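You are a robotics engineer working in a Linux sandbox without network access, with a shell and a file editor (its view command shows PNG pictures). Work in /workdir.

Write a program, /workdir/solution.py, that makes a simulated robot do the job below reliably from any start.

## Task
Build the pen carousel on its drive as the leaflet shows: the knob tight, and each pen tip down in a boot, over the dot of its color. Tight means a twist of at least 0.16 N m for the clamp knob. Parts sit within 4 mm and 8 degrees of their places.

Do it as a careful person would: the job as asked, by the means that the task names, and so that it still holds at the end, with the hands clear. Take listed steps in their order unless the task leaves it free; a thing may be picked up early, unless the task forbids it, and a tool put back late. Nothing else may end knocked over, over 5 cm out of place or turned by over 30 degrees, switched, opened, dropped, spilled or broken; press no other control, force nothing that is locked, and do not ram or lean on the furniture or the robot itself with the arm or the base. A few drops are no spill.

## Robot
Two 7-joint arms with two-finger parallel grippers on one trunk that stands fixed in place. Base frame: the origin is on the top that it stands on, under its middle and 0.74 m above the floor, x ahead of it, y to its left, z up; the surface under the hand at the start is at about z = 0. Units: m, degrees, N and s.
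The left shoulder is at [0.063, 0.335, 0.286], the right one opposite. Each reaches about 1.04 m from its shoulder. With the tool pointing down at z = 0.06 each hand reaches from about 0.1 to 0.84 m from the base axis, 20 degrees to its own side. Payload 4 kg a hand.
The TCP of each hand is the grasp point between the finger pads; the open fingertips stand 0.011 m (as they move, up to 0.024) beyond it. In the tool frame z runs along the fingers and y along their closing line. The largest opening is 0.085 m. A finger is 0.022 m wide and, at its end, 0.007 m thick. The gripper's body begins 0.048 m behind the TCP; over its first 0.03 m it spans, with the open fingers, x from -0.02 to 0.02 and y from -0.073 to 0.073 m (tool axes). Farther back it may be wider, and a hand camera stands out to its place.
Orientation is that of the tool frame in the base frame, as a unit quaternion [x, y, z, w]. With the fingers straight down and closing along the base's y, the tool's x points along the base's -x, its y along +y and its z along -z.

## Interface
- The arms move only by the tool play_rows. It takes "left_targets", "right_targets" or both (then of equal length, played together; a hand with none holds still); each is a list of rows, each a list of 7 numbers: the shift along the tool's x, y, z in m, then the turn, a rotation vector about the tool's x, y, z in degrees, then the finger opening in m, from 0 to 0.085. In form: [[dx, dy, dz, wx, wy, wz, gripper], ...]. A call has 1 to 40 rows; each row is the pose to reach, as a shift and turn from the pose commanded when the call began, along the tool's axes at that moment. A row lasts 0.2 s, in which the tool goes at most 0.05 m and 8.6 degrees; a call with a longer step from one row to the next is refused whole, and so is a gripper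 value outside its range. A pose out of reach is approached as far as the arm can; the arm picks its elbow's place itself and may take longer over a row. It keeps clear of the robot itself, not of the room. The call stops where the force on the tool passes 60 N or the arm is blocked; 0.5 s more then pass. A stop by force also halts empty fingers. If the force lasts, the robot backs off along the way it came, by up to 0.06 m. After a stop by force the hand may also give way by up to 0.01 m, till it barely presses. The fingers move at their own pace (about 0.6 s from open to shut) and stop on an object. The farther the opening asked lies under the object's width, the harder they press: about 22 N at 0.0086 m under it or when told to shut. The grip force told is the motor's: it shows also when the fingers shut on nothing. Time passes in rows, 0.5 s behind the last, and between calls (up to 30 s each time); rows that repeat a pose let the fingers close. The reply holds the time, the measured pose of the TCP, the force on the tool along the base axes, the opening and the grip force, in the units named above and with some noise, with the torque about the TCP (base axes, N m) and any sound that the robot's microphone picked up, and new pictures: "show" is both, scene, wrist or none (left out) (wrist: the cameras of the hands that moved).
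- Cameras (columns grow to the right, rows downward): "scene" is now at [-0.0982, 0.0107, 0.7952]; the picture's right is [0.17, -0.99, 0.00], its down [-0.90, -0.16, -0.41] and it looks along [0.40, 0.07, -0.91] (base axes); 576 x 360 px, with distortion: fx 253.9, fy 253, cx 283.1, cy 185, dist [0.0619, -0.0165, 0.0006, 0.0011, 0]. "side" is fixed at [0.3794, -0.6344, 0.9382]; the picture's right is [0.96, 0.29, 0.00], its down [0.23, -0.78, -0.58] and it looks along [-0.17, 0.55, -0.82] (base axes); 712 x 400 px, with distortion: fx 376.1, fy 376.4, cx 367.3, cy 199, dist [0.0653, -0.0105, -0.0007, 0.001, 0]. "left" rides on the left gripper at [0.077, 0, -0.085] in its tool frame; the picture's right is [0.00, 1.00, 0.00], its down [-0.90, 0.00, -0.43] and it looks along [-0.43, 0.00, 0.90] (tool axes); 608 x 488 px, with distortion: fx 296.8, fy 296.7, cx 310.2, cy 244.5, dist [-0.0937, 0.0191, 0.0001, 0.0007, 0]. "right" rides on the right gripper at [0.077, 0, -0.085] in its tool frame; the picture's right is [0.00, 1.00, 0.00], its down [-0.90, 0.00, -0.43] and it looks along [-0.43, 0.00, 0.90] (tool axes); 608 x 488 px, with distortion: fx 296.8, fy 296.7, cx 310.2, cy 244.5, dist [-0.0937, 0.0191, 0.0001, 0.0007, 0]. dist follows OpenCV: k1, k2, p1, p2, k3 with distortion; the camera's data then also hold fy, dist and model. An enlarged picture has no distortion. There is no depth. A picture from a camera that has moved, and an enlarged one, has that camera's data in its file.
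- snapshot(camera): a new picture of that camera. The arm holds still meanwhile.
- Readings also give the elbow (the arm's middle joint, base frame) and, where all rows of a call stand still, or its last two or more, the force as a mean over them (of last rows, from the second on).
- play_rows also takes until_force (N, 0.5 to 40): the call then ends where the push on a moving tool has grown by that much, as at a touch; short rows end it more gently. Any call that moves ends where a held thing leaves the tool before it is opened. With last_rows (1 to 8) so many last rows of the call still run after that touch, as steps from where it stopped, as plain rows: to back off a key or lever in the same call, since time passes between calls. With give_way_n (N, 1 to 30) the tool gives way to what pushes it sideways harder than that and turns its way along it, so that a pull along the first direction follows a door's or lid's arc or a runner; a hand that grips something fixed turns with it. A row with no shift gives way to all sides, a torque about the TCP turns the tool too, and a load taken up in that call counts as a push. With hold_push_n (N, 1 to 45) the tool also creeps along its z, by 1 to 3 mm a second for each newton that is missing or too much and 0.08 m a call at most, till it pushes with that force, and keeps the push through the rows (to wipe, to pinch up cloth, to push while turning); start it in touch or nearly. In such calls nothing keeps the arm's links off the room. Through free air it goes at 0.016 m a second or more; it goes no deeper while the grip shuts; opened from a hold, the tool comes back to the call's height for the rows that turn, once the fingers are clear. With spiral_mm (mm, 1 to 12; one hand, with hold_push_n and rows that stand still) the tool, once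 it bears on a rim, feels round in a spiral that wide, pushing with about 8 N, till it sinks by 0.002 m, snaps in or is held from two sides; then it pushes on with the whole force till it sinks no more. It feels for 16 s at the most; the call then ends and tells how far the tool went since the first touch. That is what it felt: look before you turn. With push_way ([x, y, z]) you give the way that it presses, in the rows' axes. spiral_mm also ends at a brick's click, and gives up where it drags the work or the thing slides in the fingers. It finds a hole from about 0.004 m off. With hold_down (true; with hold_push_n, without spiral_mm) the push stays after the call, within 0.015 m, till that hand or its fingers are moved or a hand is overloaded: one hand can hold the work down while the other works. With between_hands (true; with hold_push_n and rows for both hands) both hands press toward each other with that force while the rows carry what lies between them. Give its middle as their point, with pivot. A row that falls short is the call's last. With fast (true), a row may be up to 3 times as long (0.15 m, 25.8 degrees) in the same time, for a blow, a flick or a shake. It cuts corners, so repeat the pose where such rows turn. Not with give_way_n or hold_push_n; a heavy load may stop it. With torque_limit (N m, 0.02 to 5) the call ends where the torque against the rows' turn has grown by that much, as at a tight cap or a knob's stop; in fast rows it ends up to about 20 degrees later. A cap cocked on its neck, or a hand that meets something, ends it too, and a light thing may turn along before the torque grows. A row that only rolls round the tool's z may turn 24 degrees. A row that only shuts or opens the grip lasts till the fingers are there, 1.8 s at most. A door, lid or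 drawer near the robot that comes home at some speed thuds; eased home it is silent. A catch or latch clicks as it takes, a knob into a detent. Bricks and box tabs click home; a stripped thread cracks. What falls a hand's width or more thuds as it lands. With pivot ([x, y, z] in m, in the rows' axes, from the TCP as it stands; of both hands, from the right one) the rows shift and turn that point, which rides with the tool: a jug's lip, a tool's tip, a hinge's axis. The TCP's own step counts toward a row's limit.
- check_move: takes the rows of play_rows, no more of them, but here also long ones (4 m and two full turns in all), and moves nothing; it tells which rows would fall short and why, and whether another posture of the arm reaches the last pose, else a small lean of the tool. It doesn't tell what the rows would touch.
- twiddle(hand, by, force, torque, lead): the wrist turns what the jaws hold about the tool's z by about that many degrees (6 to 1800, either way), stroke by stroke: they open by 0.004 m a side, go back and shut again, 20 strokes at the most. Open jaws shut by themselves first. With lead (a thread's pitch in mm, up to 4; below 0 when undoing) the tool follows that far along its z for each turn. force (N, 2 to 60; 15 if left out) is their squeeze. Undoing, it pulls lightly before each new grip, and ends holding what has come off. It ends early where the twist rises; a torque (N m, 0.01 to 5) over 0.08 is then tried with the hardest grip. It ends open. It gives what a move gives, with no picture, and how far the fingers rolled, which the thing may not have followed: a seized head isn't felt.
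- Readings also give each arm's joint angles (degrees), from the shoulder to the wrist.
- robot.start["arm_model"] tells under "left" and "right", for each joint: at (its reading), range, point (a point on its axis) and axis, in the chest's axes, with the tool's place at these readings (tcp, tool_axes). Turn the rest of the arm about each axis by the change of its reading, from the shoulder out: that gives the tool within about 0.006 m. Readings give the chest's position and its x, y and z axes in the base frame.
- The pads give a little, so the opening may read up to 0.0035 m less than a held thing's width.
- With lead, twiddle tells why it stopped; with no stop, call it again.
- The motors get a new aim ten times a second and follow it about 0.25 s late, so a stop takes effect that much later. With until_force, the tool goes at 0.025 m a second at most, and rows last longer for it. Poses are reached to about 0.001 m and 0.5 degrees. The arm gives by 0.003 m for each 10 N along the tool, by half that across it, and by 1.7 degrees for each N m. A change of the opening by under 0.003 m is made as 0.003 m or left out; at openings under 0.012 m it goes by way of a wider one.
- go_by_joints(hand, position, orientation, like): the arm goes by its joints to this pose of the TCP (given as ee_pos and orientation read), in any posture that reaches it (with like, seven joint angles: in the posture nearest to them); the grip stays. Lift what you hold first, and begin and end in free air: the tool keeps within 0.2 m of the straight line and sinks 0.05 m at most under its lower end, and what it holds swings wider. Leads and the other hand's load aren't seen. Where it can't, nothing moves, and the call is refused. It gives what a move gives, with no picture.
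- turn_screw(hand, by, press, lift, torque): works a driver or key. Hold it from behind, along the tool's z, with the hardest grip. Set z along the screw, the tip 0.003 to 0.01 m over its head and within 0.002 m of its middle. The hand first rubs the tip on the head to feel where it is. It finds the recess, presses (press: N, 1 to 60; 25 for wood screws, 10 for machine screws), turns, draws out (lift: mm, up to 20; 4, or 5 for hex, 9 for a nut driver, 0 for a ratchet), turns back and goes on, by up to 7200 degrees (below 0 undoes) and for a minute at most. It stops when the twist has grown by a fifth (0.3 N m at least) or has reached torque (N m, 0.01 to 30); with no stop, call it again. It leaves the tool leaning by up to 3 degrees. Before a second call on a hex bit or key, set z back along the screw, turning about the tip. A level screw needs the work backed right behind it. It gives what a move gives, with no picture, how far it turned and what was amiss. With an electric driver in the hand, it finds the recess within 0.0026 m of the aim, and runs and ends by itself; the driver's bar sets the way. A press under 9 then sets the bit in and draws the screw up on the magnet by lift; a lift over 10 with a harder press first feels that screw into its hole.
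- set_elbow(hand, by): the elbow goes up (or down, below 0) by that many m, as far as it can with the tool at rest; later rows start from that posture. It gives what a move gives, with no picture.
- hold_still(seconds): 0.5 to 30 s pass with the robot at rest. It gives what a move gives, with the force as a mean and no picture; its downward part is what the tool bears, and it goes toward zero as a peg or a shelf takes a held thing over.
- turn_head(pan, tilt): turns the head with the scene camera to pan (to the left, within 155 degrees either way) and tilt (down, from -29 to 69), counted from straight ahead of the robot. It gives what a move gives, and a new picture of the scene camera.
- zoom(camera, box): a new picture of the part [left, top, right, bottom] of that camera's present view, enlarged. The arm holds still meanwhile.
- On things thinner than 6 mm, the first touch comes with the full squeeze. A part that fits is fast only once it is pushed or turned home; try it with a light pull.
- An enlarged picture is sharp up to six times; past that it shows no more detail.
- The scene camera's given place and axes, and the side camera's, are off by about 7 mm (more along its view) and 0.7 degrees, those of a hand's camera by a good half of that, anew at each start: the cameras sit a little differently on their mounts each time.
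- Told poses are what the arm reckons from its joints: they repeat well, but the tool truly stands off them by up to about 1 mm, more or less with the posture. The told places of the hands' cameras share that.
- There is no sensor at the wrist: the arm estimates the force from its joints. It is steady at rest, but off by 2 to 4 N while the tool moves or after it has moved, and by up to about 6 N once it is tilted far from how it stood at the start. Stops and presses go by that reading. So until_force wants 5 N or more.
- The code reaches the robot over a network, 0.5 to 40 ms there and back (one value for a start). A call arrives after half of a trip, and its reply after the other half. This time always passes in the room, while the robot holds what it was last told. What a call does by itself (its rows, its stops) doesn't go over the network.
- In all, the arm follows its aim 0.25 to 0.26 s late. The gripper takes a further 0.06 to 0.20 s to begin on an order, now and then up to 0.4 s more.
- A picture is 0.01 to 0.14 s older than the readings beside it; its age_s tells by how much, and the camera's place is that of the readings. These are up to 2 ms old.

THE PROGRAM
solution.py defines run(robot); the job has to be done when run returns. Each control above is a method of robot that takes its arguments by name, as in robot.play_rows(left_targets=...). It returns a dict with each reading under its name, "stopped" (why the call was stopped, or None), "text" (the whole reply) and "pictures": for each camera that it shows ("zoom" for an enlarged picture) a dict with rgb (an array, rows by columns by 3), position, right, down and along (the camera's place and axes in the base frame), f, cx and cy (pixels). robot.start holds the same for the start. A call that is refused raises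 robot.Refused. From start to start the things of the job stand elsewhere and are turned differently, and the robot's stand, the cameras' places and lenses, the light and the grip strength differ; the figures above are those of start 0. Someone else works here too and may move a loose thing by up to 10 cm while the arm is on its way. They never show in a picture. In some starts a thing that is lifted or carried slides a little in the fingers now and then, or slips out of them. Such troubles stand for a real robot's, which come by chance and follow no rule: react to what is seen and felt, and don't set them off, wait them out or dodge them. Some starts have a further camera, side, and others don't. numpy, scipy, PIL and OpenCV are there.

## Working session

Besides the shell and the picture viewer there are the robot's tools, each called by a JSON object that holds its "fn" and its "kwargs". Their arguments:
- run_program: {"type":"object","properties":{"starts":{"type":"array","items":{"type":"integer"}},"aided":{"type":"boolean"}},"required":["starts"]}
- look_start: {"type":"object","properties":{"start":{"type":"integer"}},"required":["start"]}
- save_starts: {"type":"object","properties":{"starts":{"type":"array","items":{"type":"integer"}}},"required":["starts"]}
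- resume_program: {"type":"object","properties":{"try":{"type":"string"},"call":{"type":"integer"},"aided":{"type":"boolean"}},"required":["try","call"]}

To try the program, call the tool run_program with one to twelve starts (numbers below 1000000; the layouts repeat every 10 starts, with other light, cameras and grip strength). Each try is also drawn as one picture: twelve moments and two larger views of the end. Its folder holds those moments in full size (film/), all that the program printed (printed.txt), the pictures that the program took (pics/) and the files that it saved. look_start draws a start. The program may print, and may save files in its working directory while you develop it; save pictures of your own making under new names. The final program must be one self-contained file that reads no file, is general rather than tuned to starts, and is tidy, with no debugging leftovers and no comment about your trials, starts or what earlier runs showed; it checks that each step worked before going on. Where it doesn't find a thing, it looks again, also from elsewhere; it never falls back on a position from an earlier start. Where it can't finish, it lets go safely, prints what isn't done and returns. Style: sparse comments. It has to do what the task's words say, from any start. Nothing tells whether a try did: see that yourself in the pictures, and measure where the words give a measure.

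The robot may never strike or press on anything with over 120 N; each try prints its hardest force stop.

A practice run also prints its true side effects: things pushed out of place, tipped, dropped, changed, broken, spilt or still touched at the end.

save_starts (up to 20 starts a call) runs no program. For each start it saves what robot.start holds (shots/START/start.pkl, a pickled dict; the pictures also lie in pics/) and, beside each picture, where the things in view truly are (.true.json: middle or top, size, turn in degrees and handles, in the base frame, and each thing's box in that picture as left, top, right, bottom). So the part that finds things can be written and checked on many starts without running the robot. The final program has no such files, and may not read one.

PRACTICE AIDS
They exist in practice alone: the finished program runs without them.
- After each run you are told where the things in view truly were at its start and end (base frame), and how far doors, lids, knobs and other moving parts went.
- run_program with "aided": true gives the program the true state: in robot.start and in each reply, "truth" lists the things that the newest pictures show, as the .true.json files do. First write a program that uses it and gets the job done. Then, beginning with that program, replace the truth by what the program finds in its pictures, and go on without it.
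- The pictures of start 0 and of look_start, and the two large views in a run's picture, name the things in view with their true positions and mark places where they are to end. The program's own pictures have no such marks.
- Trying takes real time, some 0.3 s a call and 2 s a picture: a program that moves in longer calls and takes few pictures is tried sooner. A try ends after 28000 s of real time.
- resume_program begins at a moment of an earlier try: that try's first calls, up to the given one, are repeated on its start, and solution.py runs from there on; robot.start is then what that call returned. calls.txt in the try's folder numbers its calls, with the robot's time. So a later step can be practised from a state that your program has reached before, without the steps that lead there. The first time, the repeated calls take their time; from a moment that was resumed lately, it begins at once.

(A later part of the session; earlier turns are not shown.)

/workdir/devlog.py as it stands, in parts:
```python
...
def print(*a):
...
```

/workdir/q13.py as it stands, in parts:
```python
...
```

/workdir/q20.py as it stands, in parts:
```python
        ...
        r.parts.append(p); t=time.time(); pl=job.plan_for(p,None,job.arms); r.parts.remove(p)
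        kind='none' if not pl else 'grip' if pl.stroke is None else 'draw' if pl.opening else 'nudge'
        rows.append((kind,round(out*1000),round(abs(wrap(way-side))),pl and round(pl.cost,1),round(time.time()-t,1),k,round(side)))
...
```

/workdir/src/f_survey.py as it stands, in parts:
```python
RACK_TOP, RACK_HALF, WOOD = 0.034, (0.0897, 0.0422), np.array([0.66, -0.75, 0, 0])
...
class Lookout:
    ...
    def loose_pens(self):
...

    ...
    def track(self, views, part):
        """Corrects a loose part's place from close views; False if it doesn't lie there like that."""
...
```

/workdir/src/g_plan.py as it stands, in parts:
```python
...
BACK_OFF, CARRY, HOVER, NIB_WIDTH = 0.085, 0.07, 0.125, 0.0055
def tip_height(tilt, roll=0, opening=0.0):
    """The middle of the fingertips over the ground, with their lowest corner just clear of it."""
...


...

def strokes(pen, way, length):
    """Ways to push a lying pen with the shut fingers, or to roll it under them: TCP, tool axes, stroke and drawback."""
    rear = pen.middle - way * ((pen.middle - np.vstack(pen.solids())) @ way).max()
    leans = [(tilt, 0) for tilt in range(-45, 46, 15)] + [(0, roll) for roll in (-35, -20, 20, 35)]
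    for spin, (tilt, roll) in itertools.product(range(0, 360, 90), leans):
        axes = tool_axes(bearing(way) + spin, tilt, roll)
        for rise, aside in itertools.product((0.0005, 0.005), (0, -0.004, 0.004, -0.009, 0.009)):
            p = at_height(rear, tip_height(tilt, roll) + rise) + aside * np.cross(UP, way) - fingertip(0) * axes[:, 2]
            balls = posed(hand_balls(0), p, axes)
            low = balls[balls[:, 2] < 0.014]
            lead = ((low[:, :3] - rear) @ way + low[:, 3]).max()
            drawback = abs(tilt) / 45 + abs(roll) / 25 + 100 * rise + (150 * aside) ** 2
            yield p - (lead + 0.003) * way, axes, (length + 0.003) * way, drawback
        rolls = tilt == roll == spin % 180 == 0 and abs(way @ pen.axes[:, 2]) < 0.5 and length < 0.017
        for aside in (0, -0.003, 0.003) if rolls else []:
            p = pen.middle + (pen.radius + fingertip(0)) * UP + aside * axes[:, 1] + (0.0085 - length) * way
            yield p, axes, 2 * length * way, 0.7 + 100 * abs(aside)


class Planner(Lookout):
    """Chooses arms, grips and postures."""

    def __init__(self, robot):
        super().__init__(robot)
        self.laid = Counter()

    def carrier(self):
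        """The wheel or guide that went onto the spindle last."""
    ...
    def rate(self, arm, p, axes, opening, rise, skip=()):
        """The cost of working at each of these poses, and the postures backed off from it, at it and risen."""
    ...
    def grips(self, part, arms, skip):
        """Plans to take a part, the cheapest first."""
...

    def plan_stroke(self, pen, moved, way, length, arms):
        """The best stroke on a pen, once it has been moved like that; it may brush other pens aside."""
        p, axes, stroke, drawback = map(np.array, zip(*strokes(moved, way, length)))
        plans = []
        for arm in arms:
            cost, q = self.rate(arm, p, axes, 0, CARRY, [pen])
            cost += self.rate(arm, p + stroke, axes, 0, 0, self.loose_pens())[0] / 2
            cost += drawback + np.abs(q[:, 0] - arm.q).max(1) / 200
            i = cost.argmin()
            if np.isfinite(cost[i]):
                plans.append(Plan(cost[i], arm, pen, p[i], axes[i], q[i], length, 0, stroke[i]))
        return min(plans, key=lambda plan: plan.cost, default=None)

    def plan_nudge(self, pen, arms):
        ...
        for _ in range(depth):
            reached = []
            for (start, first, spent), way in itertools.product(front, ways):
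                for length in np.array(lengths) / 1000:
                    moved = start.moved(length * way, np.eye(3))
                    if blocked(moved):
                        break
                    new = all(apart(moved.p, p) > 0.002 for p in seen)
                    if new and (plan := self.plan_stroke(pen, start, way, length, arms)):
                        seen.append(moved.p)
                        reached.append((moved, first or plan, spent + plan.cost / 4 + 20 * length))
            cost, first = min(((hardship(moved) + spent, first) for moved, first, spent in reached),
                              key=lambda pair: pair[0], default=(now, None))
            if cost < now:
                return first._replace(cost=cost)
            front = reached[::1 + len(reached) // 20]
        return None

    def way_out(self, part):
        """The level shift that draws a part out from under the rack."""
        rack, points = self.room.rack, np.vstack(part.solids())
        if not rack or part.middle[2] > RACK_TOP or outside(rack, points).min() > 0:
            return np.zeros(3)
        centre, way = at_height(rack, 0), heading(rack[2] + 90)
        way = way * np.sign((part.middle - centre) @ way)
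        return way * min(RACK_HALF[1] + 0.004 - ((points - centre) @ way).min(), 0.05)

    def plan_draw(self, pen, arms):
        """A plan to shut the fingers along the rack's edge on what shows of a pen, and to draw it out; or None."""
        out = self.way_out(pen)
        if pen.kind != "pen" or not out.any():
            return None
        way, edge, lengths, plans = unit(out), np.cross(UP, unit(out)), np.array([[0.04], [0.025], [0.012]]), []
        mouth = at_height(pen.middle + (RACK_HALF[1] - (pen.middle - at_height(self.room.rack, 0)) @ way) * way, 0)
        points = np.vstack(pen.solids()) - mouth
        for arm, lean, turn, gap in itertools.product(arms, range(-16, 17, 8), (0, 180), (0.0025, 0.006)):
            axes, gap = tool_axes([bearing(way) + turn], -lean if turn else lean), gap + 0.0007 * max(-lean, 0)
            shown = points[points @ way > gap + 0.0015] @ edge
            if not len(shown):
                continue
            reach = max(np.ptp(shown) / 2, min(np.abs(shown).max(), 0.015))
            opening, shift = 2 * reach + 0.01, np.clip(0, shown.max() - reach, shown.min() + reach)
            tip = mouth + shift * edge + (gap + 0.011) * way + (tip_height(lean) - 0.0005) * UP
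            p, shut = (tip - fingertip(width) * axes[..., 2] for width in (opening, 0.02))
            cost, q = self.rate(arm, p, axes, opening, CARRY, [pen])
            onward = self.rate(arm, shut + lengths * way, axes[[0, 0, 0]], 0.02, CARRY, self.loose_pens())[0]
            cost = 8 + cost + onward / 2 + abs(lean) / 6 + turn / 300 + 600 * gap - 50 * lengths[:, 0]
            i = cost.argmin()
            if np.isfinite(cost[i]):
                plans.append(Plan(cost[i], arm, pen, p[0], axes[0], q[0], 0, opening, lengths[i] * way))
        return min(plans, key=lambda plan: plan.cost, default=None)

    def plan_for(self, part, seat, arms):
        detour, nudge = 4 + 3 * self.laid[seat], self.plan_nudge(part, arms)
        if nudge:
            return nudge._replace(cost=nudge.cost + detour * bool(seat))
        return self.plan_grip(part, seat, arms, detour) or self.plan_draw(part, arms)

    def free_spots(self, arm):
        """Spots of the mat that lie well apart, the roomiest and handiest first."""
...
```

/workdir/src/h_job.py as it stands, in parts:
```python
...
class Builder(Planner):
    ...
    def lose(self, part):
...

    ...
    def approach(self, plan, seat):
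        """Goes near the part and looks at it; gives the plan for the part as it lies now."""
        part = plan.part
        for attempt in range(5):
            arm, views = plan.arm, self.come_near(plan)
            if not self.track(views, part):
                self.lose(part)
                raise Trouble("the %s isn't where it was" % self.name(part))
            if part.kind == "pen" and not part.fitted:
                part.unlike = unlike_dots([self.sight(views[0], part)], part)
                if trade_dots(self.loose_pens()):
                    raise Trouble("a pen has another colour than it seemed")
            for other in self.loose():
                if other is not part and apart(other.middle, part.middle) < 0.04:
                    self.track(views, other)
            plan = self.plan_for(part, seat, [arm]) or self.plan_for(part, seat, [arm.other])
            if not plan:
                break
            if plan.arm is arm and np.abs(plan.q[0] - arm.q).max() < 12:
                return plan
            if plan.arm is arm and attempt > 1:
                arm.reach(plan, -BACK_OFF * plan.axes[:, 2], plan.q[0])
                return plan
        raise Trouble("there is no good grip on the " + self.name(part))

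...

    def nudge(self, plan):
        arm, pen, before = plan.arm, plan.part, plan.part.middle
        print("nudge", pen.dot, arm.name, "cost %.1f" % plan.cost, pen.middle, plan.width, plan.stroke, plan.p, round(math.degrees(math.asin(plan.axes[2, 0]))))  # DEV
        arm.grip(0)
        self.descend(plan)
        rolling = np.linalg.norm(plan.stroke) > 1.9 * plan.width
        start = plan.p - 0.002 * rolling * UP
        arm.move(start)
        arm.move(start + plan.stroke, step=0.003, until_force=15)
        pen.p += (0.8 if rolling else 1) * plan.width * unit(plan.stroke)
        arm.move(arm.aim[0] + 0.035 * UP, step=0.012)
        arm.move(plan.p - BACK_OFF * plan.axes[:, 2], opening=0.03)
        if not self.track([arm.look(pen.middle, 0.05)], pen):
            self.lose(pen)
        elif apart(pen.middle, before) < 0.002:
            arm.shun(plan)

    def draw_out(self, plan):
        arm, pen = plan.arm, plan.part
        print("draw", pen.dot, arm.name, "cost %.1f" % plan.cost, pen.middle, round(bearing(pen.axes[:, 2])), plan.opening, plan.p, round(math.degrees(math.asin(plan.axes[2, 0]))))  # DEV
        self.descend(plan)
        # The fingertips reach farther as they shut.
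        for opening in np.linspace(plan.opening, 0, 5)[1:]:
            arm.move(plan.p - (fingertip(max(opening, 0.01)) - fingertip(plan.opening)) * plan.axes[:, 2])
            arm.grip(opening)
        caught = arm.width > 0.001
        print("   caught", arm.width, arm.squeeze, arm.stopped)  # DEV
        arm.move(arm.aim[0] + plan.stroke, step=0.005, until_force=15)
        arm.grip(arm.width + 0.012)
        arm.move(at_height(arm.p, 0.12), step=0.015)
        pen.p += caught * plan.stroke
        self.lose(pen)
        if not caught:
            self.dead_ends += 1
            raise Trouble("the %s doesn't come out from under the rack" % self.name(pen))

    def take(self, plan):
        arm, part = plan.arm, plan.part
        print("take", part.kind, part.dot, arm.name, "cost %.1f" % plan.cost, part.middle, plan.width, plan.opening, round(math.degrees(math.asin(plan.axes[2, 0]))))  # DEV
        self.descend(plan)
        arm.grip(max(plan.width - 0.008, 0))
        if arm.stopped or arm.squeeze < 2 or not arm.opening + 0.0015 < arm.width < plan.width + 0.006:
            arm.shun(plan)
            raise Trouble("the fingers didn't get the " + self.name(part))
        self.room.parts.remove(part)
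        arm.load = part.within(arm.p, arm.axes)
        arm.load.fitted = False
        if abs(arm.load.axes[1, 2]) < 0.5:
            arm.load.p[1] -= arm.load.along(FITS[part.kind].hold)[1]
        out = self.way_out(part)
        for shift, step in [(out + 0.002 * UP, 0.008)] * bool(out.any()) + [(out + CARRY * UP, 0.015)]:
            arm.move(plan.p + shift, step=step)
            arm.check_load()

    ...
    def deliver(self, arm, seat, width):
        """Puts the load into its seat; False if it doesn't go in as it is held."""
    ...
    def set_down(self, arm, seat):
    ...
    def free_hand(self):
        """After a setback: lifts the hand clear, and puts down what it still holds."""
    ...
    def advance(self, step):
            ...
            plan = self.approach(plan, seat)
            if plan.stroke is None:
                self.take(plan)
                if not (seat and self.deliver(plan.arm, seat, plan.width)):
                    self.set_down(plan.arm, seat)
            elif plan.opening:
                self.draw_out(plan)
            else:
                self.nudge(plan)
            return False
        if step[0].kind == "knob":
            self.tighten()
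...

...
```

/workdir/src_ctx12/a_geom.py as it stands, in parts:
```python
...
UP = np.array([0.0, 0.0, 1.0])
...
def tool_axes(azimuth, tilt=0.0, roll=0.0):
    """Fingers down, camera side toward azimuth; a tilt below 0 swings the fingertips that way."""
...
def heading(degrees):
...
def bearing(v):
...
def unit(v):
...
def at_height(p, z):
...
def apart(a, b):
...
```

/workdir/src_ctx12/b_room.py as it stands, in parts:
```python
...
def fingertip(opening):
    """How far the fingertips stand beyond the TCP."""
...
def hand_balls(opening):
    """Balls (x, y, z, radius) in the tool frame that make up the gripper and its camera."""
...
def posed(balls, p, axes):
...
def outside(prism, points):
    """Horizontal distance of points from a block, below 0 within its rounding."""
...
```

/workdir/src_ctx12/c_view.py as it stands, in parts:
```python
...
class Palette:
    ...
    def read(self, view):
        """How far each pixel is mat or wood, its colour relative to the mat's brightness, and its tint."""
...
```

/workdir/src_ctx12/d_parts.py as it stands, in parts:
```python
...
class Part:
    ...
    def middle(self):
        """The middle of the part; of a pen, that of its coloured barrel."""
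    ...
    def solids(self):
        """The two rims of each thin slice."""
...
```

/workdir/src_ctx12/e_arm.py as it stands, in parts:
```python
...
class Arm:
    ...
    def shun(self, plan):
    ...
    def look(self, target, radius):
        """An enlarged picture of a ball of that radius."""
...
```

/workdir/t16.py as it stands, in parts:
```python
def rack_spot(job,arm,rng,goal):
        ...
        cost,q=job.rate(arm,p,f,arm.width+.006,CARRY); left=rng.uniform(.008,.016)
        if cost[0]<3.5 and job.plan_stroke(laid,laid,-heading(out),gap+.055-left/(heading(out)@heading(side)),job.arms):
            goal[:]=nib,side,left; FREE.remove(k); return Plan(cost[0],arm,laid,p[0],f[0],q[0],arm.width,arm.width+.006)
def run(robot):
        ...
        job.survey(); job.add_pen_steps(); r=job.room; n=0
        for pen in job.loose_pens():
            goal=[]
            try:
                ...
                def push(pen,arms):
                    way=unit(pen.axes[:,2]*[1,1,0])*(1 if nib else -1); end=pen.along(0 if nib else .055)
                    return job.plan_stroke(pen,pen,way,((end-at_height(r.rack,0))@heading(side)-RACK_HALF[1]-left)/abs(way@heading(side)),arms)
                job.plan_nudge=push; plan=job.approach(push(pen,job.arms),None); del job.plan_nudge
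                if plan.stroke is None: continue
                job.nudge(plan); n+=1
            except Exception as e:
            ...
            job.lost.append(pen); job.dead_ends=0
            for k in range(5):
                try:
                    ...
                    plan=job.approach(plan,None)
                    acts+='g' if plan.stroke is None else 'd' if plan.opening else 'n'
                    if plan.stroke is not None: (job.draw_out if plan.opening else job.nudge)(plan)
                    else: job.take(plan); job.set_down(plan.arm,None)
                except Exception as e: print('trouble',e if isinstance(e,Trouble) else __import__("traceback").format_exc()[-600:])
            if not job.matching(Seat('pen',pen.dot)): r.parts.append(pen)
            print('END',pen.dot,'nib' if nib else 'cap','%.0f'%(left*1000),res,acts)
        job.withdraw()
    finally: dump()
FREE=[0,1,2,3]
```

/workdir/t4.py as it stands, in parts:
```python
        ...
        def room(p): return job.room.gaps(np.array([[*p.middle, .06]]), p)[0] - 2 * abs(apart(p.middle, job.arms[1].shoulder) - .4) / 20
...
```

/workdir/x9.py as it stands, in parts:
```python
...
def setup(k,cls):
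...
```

```bash
cd /workdir && for s in 25 27 28; do grep -B4 -A16 "^## draw" runs/044_start$s/trace.txt | awk '/^--/{if(buf~/caught 0.0 /)print buf; buf=""} {buf=buf "\n" $0} END{if(buf~/caught 0.0 /)print buf}' | sed 's/ q \[[^]]*\]//; s/  */ /g' | cut -c1-125; done; cat g4.py
```

```text
--
292 go_b l 620+1.2 [ 0.2206 -0.3087 0.1082] F [-2.5, 1.2, 2.4] w 0.03 0.1 
293 zoom l [205, 136, 397, 290] # 79
## track pen [ 0.2923 -0.55 -0. ] 0.96 0.96 
## colour [1, 7, 6, 4, 0, 3, 5, 2] [0.15 0.13 0.08 0.09 0.57 0.1 0.16 0.44]
## draw 2 left cost 12.4 [ 0.2324 -0.3049 0.0087] -122 0.04 [ 0.2202 -0.3104 0.0238] 0
294 play l 622+2.3 [ 0.22 -0.3093 0.059 ] F [-2.5, 0.8, 2.0] w 0.0399 0.2 (2, [-0.0, 0.7, 50.0, 40.0]) 
295 play l 624+2.1 [ 0.22 -0.3094 0.0235] F [-1.7, 1.3, 0.6] w 0.0399 0.0 (8, [0.0, 0.0, 35.0, 40.0]) {'until_force': 10} 
296 play l 625+0.8 [ 0.2197 -0.3094 0.0246] F [-0.8, 1.2, 1.3] w 0.0399 0.0 (1, [0.0, 0.0, -1.1, 40.0]) 
297 play l 626+0.9 [ 0.2197 -0.3094 0.0245] F [-0.8, 1.1, 1.3] w 0.03 0.0 (1, [0.0, 0.0, 0.0, 30.0]) 
298 play l 627+0.7 [ 0.2197 -0.3093 0.0254] F [-0.7, 1.7, 0.3] w 0.03 0.0 (1, [0.0, 0.0, -0.6, 30.0]) 
299 play l 628+1.2 [ 0.2197 -0.3094 0.0255] F [-0.8, 1.7, 0.2] w 0.0185 0.1 (1, [0.0, 0.0, 0.0, 20.0]) stopped in row 1 (left
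300 play l 628+0.7 [ 0.2197 -0.3094 0.0255] F [-0.7, 1.7, 0.2] w 0.0185 0.1 (1, [0.3, -0.0, -0.2, 20.0]) 
301 play l 630+1.0 [ 0.2197 -0.3094 0.0254] F [-0.7, 1.6, 0.2] w 0.0092 0.0 (1, [0.0, 0.0, 0.0, 10.0]) 
302 play l 630+0.7 [ 0.2197 -0.3094 0.0255] F [-0.8, 1.7, 0.2] w 0.0092 0.0 (1, [0.0, 0.0, 0.0, 10.0]) 
303 play l 632+1.3 [ 0.2197 -0.3094 0.0255] F [-0.8, 1.7, 0.3] w 0.0 32.4 (1, [0.0, 0.0, 0.0, 0.0]) 
## caught 0.0 32.4 None
304 play l 633+1.5 [ 0.195 -0.3095 0.0258] F [0.0, 0.9, 0.5] w 0.0 33.3 (5, [-25.0, -0.0, 0.1, 0.0]) {'until_force': 15} 
305 play l 634+1.0 [ 0.1951 -0.3094 0.0256] F [0.0, 0.8, 0.4] w 0.0119 0.0 (1, [0.0, 0.0, 0.0, 12.0]) 
306 play l 636+1.9 [ 0.1948 -0.3093 0.12 ] F [-3.1, 1.2, -0.4] w 0.0119 0.0 (7, [-0.3, 0.1, -94.3, 12.0]) 
## trouble the brown pen doesn't come out from under the rack
307 play l 637+1.1 [ 0.1945 -0.3094 0.16 ] F [-0.8, 1.6, 0.0] w 0.0119 0.0 (3, [-0.5, -0.1, -40.0, 12.0]) 

102 zoom r [231, 208, 396, 340] # 35
## track pen [-0.9994 0.4391 -0. ] 0.82 0.82 
## colour [5, 1, 7, 6, 2, 0, 4, 3] [0.09 0.13 0.25 0.02 0.15 0.14 0.23 0.25]
103 go_b r 248+6.1 [ 0.2953 -0.3643 0.1092] F [0.1, 0.3, -1.4] w 0.0059 0.1 
## draw 3 right cost 10.5 [ 0.2582 -0.3547 0.0082] 134 0.04 [ 0.2836 -0.3647 0.0251] -8
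104 play r 249+0.9 [ 0.2838 -0.3647 0.06 ] F [0.2, 0.5, -0.1] w 0.04 0.1 (2, [-4.9, -0.0, 50.3, 40.0]) 
105 play r 251+2.1 [ 0.2837 -0.365 0.025 ] F [0.4, -0.2, 0.6] w 0.04 0.1 (8, [4.9, 0.0, 34.7, 40.0]) {'until_force': 10} 
106 play r 252+0.7 [ 0.2835 -0.365 0.0262] F [1.1, -0.3, 0.3] w 0.04 0.0 (1, [-0.0, 0.0, -1.1, 40.0]) 
107 play r 253+1.0 [ 0.2835 -0.365 0.0261] F [1.1, -0.4, 0.2] w 0.0301 0.2 (1, [0.0, 0.0, 0.0, 30.0]) 
108 play r 254+0.7 [ 0.2835 -0.365 0.0261] F [1.1, -0.3, 0.3] w 0.0301 0.0 (1, [-0.0, -0.0, -0.6, 30.0]) 
109 play r 255+0.9 [ 0.2838 -0.3652 0.0274] F [1.2, 0.1, 0.4] w 0.0201 0.0 (1, [0.0, 0.0, 0.0, 20.0]) 
110 play r 255+0.7 [ 0.2837 -0.3651 0.0274] F [1.2, 0.1, 0.4] w 0.0201 0.1 (1, [-0.0, 0.0, -0.2, 20.0]) 
111 play r 256+0.9 [ 0.2838 -0.3651 0.0274] F [1.3, 0.4, 0.0] w 0.0105 0.8 (1, [0.0, 0.0, 0.0, 10.0]) 
112 play r 257+0.8 [ 0.2837 -0.3651 0.0274] F [1.3, 0.3, -0.1] w 0.0105 0.9 (1, [0.0, 0.0, 0.0, 10.0]) 
113 play r 258+0.9 [ 0.2837 -0.3651 0.0273] F [1.3, 0.4, 0.1] w 0.0 0.1 (1, [0.0, 0.0, 0.0, 0.0]) 
## caught 0.0 0.1 None
114 play r 260+2.1 [ 0.3237 -0.3644 0.0273] F [-0.4, 1.3, -0.6] w 0.0 0.1 (8, [39.6, -0.0, -5.6, 0.0]) {'until_force': 15} 
115 play r 261+0.9 [ 0.3236 -0.3644 0.0272] F [-0.5, 1.3, -0.6] w 0.0121 0.1 (1, [0.0, 0.0, 0.0, 12.0]) 
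116 play r 263+1.9 [ 0.3235 -0.3644 0.1204] F [-0.1, 0.0, -0.6] w 0.0121 0.1 (7, [-13.2, -0.3, -92.1, 12.0]) 
## trouble the yellow pen doesn't come out from under the rack
117 play r 264+1.1 [ 0.3229 -0.3645 0.1605] F [0.3, 1.3, -0.3] w 0.0121 0.1 (3, [-5.7, -0.0, -39.6, 12.0]) 

167 go_b r 378+3.5 [ 0.3327 -0.3649 0.1086] F [-0.1, 0.0, 0.6] w 0.0299 0.1 
168 zoom r [208, 192, 389, 338] # 57
## track pen [ 0.3655 -0.883 -0. ] 0.76 0.76 
## colour [0, 1, 7, 6, 2, 4, 3, 5] [0.17 0.08 0.09 0.04 0.11 0.14 0.32 0.19]
## draw 5 right cost 9.4 [ 0.3079 -0.3554 0.0082] 132 0.04 [ 0.3327 -0.3663 0.0238] 0
169 play r 380+2.4 [ 0.3325 -0.3665 0.0586] F [-1.6, -2.0, -0.4] w 0.04 0.1 (2, [-0.0, 1.4, 50.0, 40.0]) 
170 play r 382+2.1 [ 0.3326 -0.3658 0.0229] F [-0.7, -2.1, -0.3] w 0.04 0.1 (8, [0.0, 0.0, 35.0, 40.0]) {'until_force': 10} 
171 play r 383+0.7 [ 0.3328 -0.366 0.0251] F [-0.3, -2.2, -0.7] w 0.04 0.1 (1, [0.0, 0.0, -1.1, 40.0]) 
172 play r 384+0.9 [ 0.3328 -0.366 0.025 ] F [-0.5, -2.1, -0.7] w 0.0299 0.0 (1, [0.0, 0.0, 0.0, 30.0]) 
173 play r 385+0.8 [ 0.333 -0.3663 0.026 ] F [-0.7, -2.5, -0.6] w 0.0299 0.0 (1, [0.0, 0.0, -0.6, 30.0]) 
174 play r 386+0.9 [ 0.3329 -0.3663 0.0252] F [-0.8, -2.7, -0.2] w 0.0202 0.0 (1, [0.0, 0.0, 0.0, 20.0]) 
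175 play r 386+0.7 [ 0.333 -0.3663 0.0252] F [-0.8, -2.7, -0.3] w 0.0202 0.0 (1, [0.0, 0.0, -0.2, 20.0]) 
176 play r 387+0.9 [ 0.333 -0.3663 0.0252] F [-0.8, -2.6, -0.2] w 0.0101 0.1 (1, [0.0, 0.0, 0.0, 10.0]) 
177 play r 388+0.7 [ 0.333 -0.3663 0.0253] F [-0.9, -2.6, -0.2] w 0.0101 0.1 (1, [0.0, 0.0, 0.0, 10.0]) 
178 play r 389+1.1 [ 0.333 -0.3663 0.0253] F [-0.8, -2.7, -0.3] w 0.0 26.5 (1, [0.0, 0.0, 0.0, 0.0]) 
## caught 0.0 26.5 None
179 play r 391+2.1 [ 0.3729 -0.3665 0.0254] F [-3.8, -1.4, 1.2] w 0.0 26.3 (8, [40.0, 0.0, 0.0, 0.0]) {'until_force': 15} 
180 play r 392+1.2 [ 0.3727 -0.3665 0.0253] F [-3.8, -1.4, 1.1] w 0.0119 0.0 (1, [0.0, 0.0, 0.0, 12.0]) 
181 play r 394+1.9 [ 0.3721 -0.3669 0.1206] F [-1.7, -0.7, 1.0] w 0.0119 0.1 (7, [0.0, 0.1, -94.3, 12.0]) 
## trouble the red pen doesn't come out from under the rack
182 play r 396+1.1 [ 0.372 -0.3674 0.1602] F [-1.3, -2.1, 0.6] w 0.0119 0.0 (3, [-0.6, 0.4, -40.0, 12.0]) 
from lg import *
ims=[]; cache={}
for a in sys.argv[1:]:
    r,i=a.split(':'); run=glob.glob('runs/*'+r)[-1][5:] if '_' not in r else r
    if run not in cache: cache[run]=load(run)
    im=bgr(cache[run][int(i)],.8); cv2.putText(im,a[-12:],(5,25),0,.8,(0,255,255),2); ims.append(cv2.resize(im,(400,321),interpolation=cv2.INTER_AREA))
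mont(ims,'v/a.png',4)
```

```bash
cd /workdir && python3 g4.py 044_start25:78 044_start25:79 044_start25:80 044_start25:83 044_start27:34 044_start27:35 044_start27:36 044_start27:39 044_start28:56 044_start28:57 044_start28:58 044_start28:61; grep "^299 " runs/044_start25/trace.txt | cut -c150-500
```

```text
ow 1 (left hand): the held thing left the tool; the commanded pose is now the measured one
```

View /workdir/v/a.png

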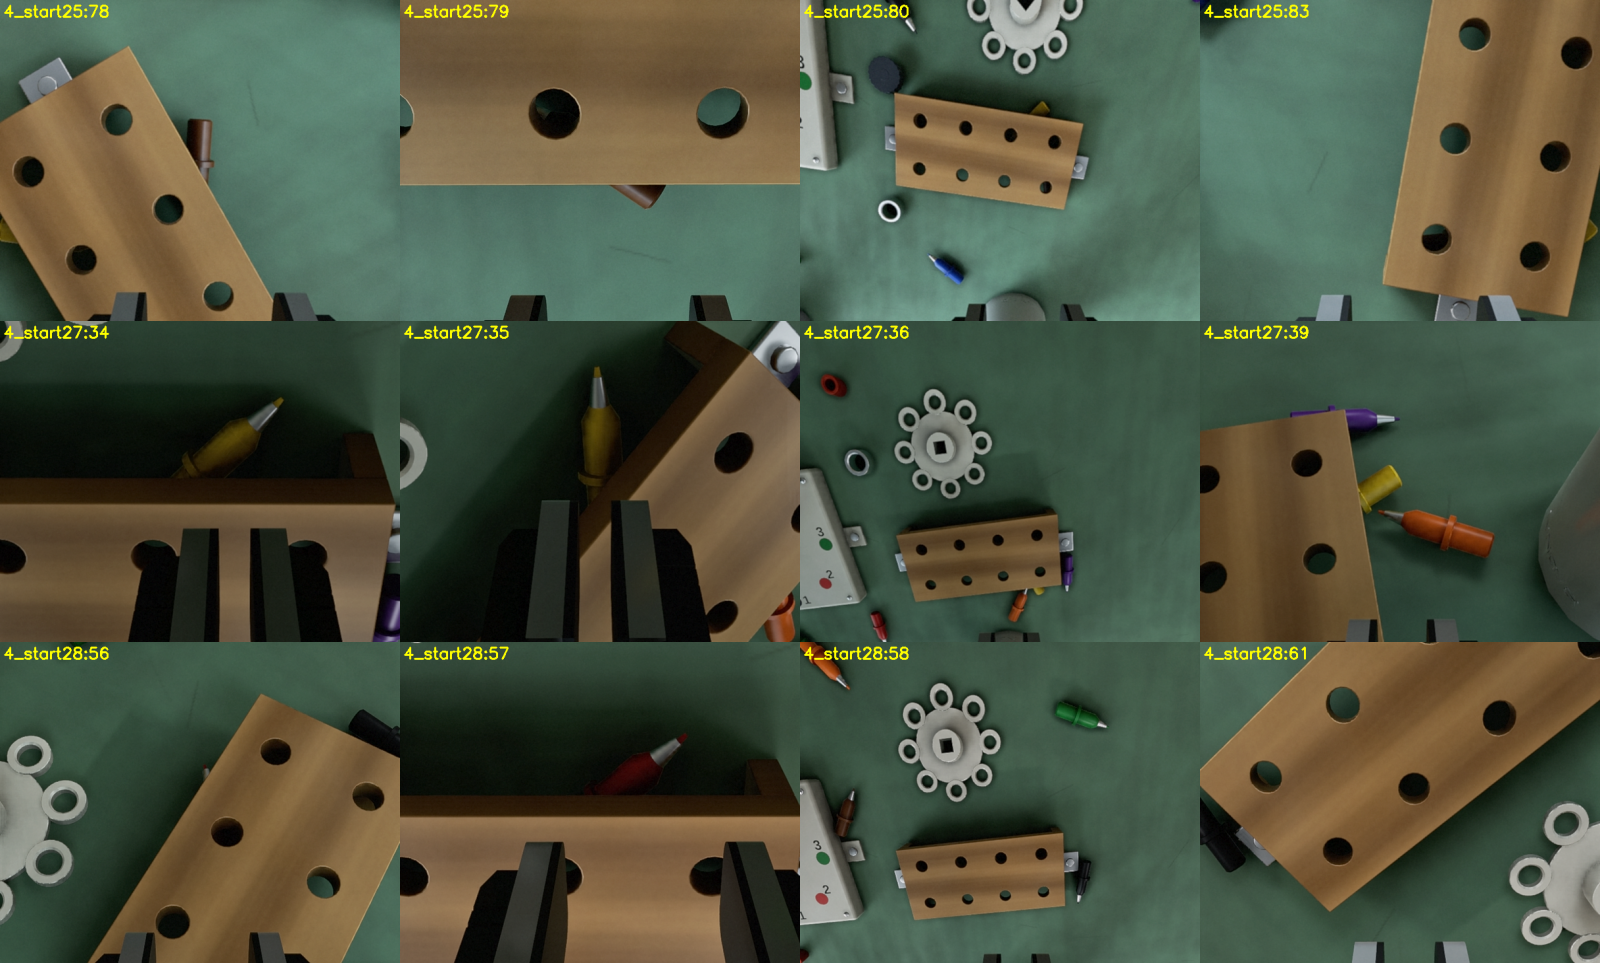

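```bash
cd /workdir && cp -r src src_draw && python3 - <<'E'
g=open('src/g_plan.py').read(); h=open('src/h_job.py').read()
a=g.index('    def plan_draw(self'); b=g.index('    def plan_for(self')
g=g[:a]+g[b:]
g=g.replace(" or self.plan_draw(part, arms)","")
a=g.index('    def way_out(self'); b=g.index('    def plan_for(self')
way_out=g[a:b]; g=g[:a]+g[b:]
a=g.index('def strokes(pen'); b=g.index('class Planner')
g=g[:a]+'''def push(rear, way, length, axes):
    """TCP, tool axes and stroke for the shut fingers to begin just behind a point, and to pass it by that length."""
    p = rear - fingertip(0) * axes[:, 2]
    balls = posed(hand_balls(0), p, axes)
    low = balls[balls[:, 2] < 0.014]
    lead = ((low[:, :3] - rear) @ way + low[:, 3]).max()
    return p - (lead + 0.003) * way, axes, (length + 0.003) * way


def strokes(pen, way, length):
    """Ways to push a lying pen with the shut fingers, or to roll it under them: TCP, tool axes, stroke and drawback."""
    rear = pen.middle - way * ((pen.middle - np.vstack(pen.solids())) @ way).max()
    leans = [(tilt, 0) for tilt in range(-45, 46, 15)] + [(0, roll) for roll in (-35, -20, 20, 35)]
    for spin, (tilt, roll) in itertools.product(range(0, 360, 90), leans):
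        axes = tool_axes(bearing(way) + spin, tilt, roll)
        for rise, aside in itertools.product((0.0005, 0.005), (0, -0.004, 0.004, -0.009, 0.009)):
            tip = at_height(rear, tip_height(tilt, roll) + rise) + aside * np.cross(UP, way)
            yield *push(tip, way, length, axes), abs(tilt) / 45 + abs(roll) / 25 + 100 * rise + (150 * aside) ** 2
        rolls = tilt == roll == spin % 180 == 0 and abs(way @ pen.axes[:, 2]) < 0.5 and length < 0.017
        for aside in (0, -0.003, 0.003) if rolls else []:
            p = pen.middle + (pen.radius + fingertip(0)) * UP + aside * axes[:, 1] + (0.0085 - length) * way
            yield p, axes, 2 * length * way, 0.7 + 100 * abs(aside)


def swings(pen, rack, out):
    """Strokes along the rack's edge that swing the outer end of a pen farther out from under it."""
    edge = at_height(pen.middle + (RACK_HALF[1] - (pen.middle - at_height(rack, 0)) @ out) * out, 0)
    points, way = np.vstack(pen.solids()) - edge, np.cross(UP, out)
    way *= -np.sign((pen.axes[:, 2] @ out) * (pen.axes[:, 2] @ way))
    for turn, lean, roll, gap in itertools.product((0, 180), range(-16, 17, 8), range(-30, 31, 15), (0.0025, 0.006)):
        gap += 0.0007 * max(-lean, 0)
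        behind = -points[points @ out > gap + 0.002] @ way
        if len(behind):
            tip = edge - behind.max() * way + (gap + 0.011) * out + (tip_height(lean, roll) - 0.0005) * UP
            axes = tool_axes(bearing(out) + turn, -lean if turn else lean, roll)
            yield *push(tip, way, behind.max() + 0.004, axes), 5 + abs(lean) / 6 + abs(roll) / 15 + 600 * gap


'''+g[b:]
a=g.index('    def plan_stroke(self'); b=g.index('        plans = []\n        for arm in arms:\n            cost, q = self.rate(arm, p, axes, 0, CARRY')
g=g[:a]+way_out+'''    def plan_stroke(self, pen, options, length, arms):
        """The best of these strokes on a pen, or None; it may brush other pens aside."""
        if not (options := list(options)):
            return None
        p, axes, stroke, drawback = map(np.array, zip(*options))
'''+g[b:]
g=g.replace("self.plan_stroke(pen, start, way, length, arms)","self.plan_stroke(pen, strokes(start, way, length), length, arms)")
g=g.replace('''            front = reached[::1 + len(reached) // 20]
        return None
''','''            front = reached[::1 + len(reached) // 20]
        out = self.way_out(pen)
        if now > 6 and out.any() and abs(unit(out) @ pen.axes[:, 2]) < 0.94:
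            return self.plan_stroke(pen, swings(pen, self.room.rack, unit(out)), 0, arms)
        return None
''')
a=h.index('    def draw_out(self'); b=h.index('    def take(self, plan):')
h=h[:a]+h[b:]
h=h.replace('''            if plan.stroke is None:
                self.take(plan)
                if not (seat and self.deliver(plan.arm, seat, plan.width)):
                    self.set_down(plan.arm, seat)
            elif plan.opening:
                self.draw_out(plan)
            else:
                self.nudge(plan)
            return False
''','''            if plan.stroke is not None:
                self.nudge(plan)
                return False
            self.take(plan)
            if not (seat and self.deliver(plan.arm, seat, plan.width)):
                self.set_down(plan.arm, seat)
            return False
''')
h=h.replace('''    def nudge(self, plan):
''','''    def nudge(self, plan):
        """Makes a stroke that shifts a pen by the plan's width; one that is swung round instead is sought anew."""
''')
h=h.replace("rolling = np.linalg.norm(plan.stroke) > 1.9 * plan.width","rolling = 0 < 1.9 * plan.width < np.linalg.norm(plan.stroke)")
h=h.replace("        if not self.track([arm.look(pen.middle, 0.05)], pen):\n            self.lose(pen)\n        elif apart(pen.middle, before) < 0.002:\n            arm.shun(plan)","        if not (plan.width and self.track([arm.look(pen.middle, 0.05)], pen)):\n            self.lose(pen)\n        if apart(pen.middle, before) < 0.002:\n            arm.shun(plan)")
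h=h.replace("            if not self.track(views, part):\n                self.lose(part)","            if not self.track(views, part) and (plan.width or part is not self.hunted):\n                self.lose(part)")
open('src/g_plan.py','w').write(g); open('src/h_job.py','w').write(h)
t=open('t16.py').read()
t=t.replace("job.plan_stroke(laid,laid,-heading(out),gap+.055-left/(heading(out)@heading(side)),job.arms)","job.plan_stroke(laid,strokes(laid,-heading(out),gap+.055-left/(heading(out)@heading(side))),.01,job.arms)")
t=t.replace("return job.plan_stroke(pen,pen,way,((end-at_height(r.rack,0))@heading(side)-RACK_HALF[1]-left)/abs(way@heading(side)),arms)","L=((end-at_height(r.rack,0))@heading(side)-RACK_HALF[1]-left)/abs(way@heading(side)); return job.plan_stroke(pen,strokes(pen,way,L),L,arms)")
t=t.replace("'d' if plan.opening else 'n'","'n' if plan.width else 's'").replace("(job.draw_out if plan.opening else job.nudge)(plan)","job.nudge(plan)")
t=t.replace("for k in range(5):","for k in range(6):")
# take the guide and knob away from the rack first, as in the real order
t=t.replace("        for pen in job.loose_pens():\n","""        for big in [x for x in r.parts if x.kind in('guide','knob','sleeve') and outside(r.rack,x.middle)<.1]:
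            try:
                job.free_hand(); plan=job.approach(job.plan_for(big,None,job.arms),None); job.take(plan)
                job.free_spots=lambda arm:[s for s in Builder.free_spots(job,arm) if outside(r.rack,s)>.16]; job.set_down(plan.arm,None)
            except Exception as e: print('scramble',e)
            job.__dict__.pop('free_spots',0)
        for pen in job.loose_pens():
""")
open('t16.py','w').write(t)
E
./mk.sh t16.py; diff src_ctx12/h_job.py src/h_job.py | grep '^[<>]' | cut -c1-150; sed -i "s/'draw' if pl.opening else 'nudge'/'nudge' if pl.width else 'draw'/" q20.py; (python3 q20.py 1 16 0 1 2 3 > v/o1.txt 2>&1 &  python3 q20.py 2 16 5 6 7 8 9 > v/o2.txt 2>&1; wait); cat v/o1.txt v/o2.txt | sed 's/np.float64//g' | cut -c1-400
```

```text
<             if not self.track(views, part):
>             if not self.track(views, part) and (plan.width or part is not self.hunted):
>         """Makes a stroke that shifts a pen by the plan's width; one that is swung round instead is sought anew."""
<         rolling = np.linalg.norm(plan.stroke) > 1.9 * plan.width
>         rolling = 0 < 1.9 * plan.width < np.linalg.norm(plan.stroke)
<         if not self.track([arm.look(pen.middle, 0.05)], pen):
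>         if not (plan.width and self.track([arm.look(pen.middle, 0.05)], pen)):
<         elif apart(pen.middle, before) < 0.002:
>         if apart(pen.middle, before) < 0.002:
< 
<     def way_out(self, part):
<         """The level shift that draws a part out from under the rack."""
<         rack, points = self.room.rack, np.vstack(part.solids())
<         if not rack or part.middle[2] > RACK_TOP or outside(rack, points).min() > 0:
<             return np.zeros(3)
<         centre, way = at_height(rack, 0), heading(rack[2] + 90)
<         way = way * np.sign((part.middle - centre) @ way)
<         return way * min(RACK_HALF[1] + 0.004 - ((points - centre) @ way).min(), 0.05)
grip 15 
nudge 0 []
draw 30 [(5, 32, (11.5)), (5, 86, (9.4)), (7, 28, (10.1)), (9, 71, (9.4)), (9, 96, (10.4)), (10, 92, (10.1)), (10, 107, (10.4)), (11, 107, (15.0)), (11, 121, (9.7)), (11, 145, (10.4)), (12, 135, (10.0)), (13, 22, (10.7)), (13, 51, (10.4)), (13, 111, (10.4)), (14, 45, (12.1)), (14, 112, (9.4)), (15, 49, (11.7)), (17, 81, (10.1)), (18, 67, (13.8)), (18, 117, (9.4)), (19, 110, (10.0)), (19, 132, (10.
none 11 [(4, 34, None), (4, 99, None), (4, 143, None), (5, 18, None), (7, 8, None), (7, 17, None), (7, 162, None), (8, 163, None), (8, 171, None), (9, 16, None), (9, 176, None)]
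7.2
grip 15 
nudge 2 [(20, 106, (8.5)), (24, 65, (7.5))]
draw 50 [(5, 65, (10.8)), (5, 140, (12.4)), (6, 71, (9.4)), (6, 82, (9.3)), (6, 83, (9.4)), (6, 86, (9.4)), (8, 39, (10.0)), (8, 42, (10.4)), (8, 57, (9.4)), (8, 62, (9.5)), (8, 116, (9.4)), (8, 119, (11.7)), (8, 149, (10.2)), (9, 38, (9.5)), (9, 158, (12.4)), (10, 31, (10.3)), (10, 33, (9.5)), (10, 84, (10.4)), (10, 106, (15.1)), (10, 141, (10.5)), (11, 41, (12.4)), (11, 108, (9.5)), (11, 115, (1
none 7 [(4, 73, None), (4, 96, None), (4, 167, None), (5, 106, None), (9, 172, None), (10, 172, None), (11, 164, None)]
6.9
```

```bash
cd /workdir && cat > q23.py <<'E'
from q13 import *
for k in map(int,sys.argv[1:]):
    job=setup(k,Builder)
    job.room.parts=job.loose_pens()
    for p in job.room.parts:
        if job.way_out(p).any():
            g=job.grips(p,job.arms,[p]); pl=job.plan_for(p,None,job.arms)
            print(k,p.dot,p.middle.round(3),g and round(g[0].cost,1),pl and ('grip' if pl.stroke is None else 'nudge' if pl.width else 'swing'))
E
python3 q23.py 0 1 2 3 5 6 7 8 9
```

```text
1 0 [ 0.282 -0.192  0.008] 0.9 grip
```

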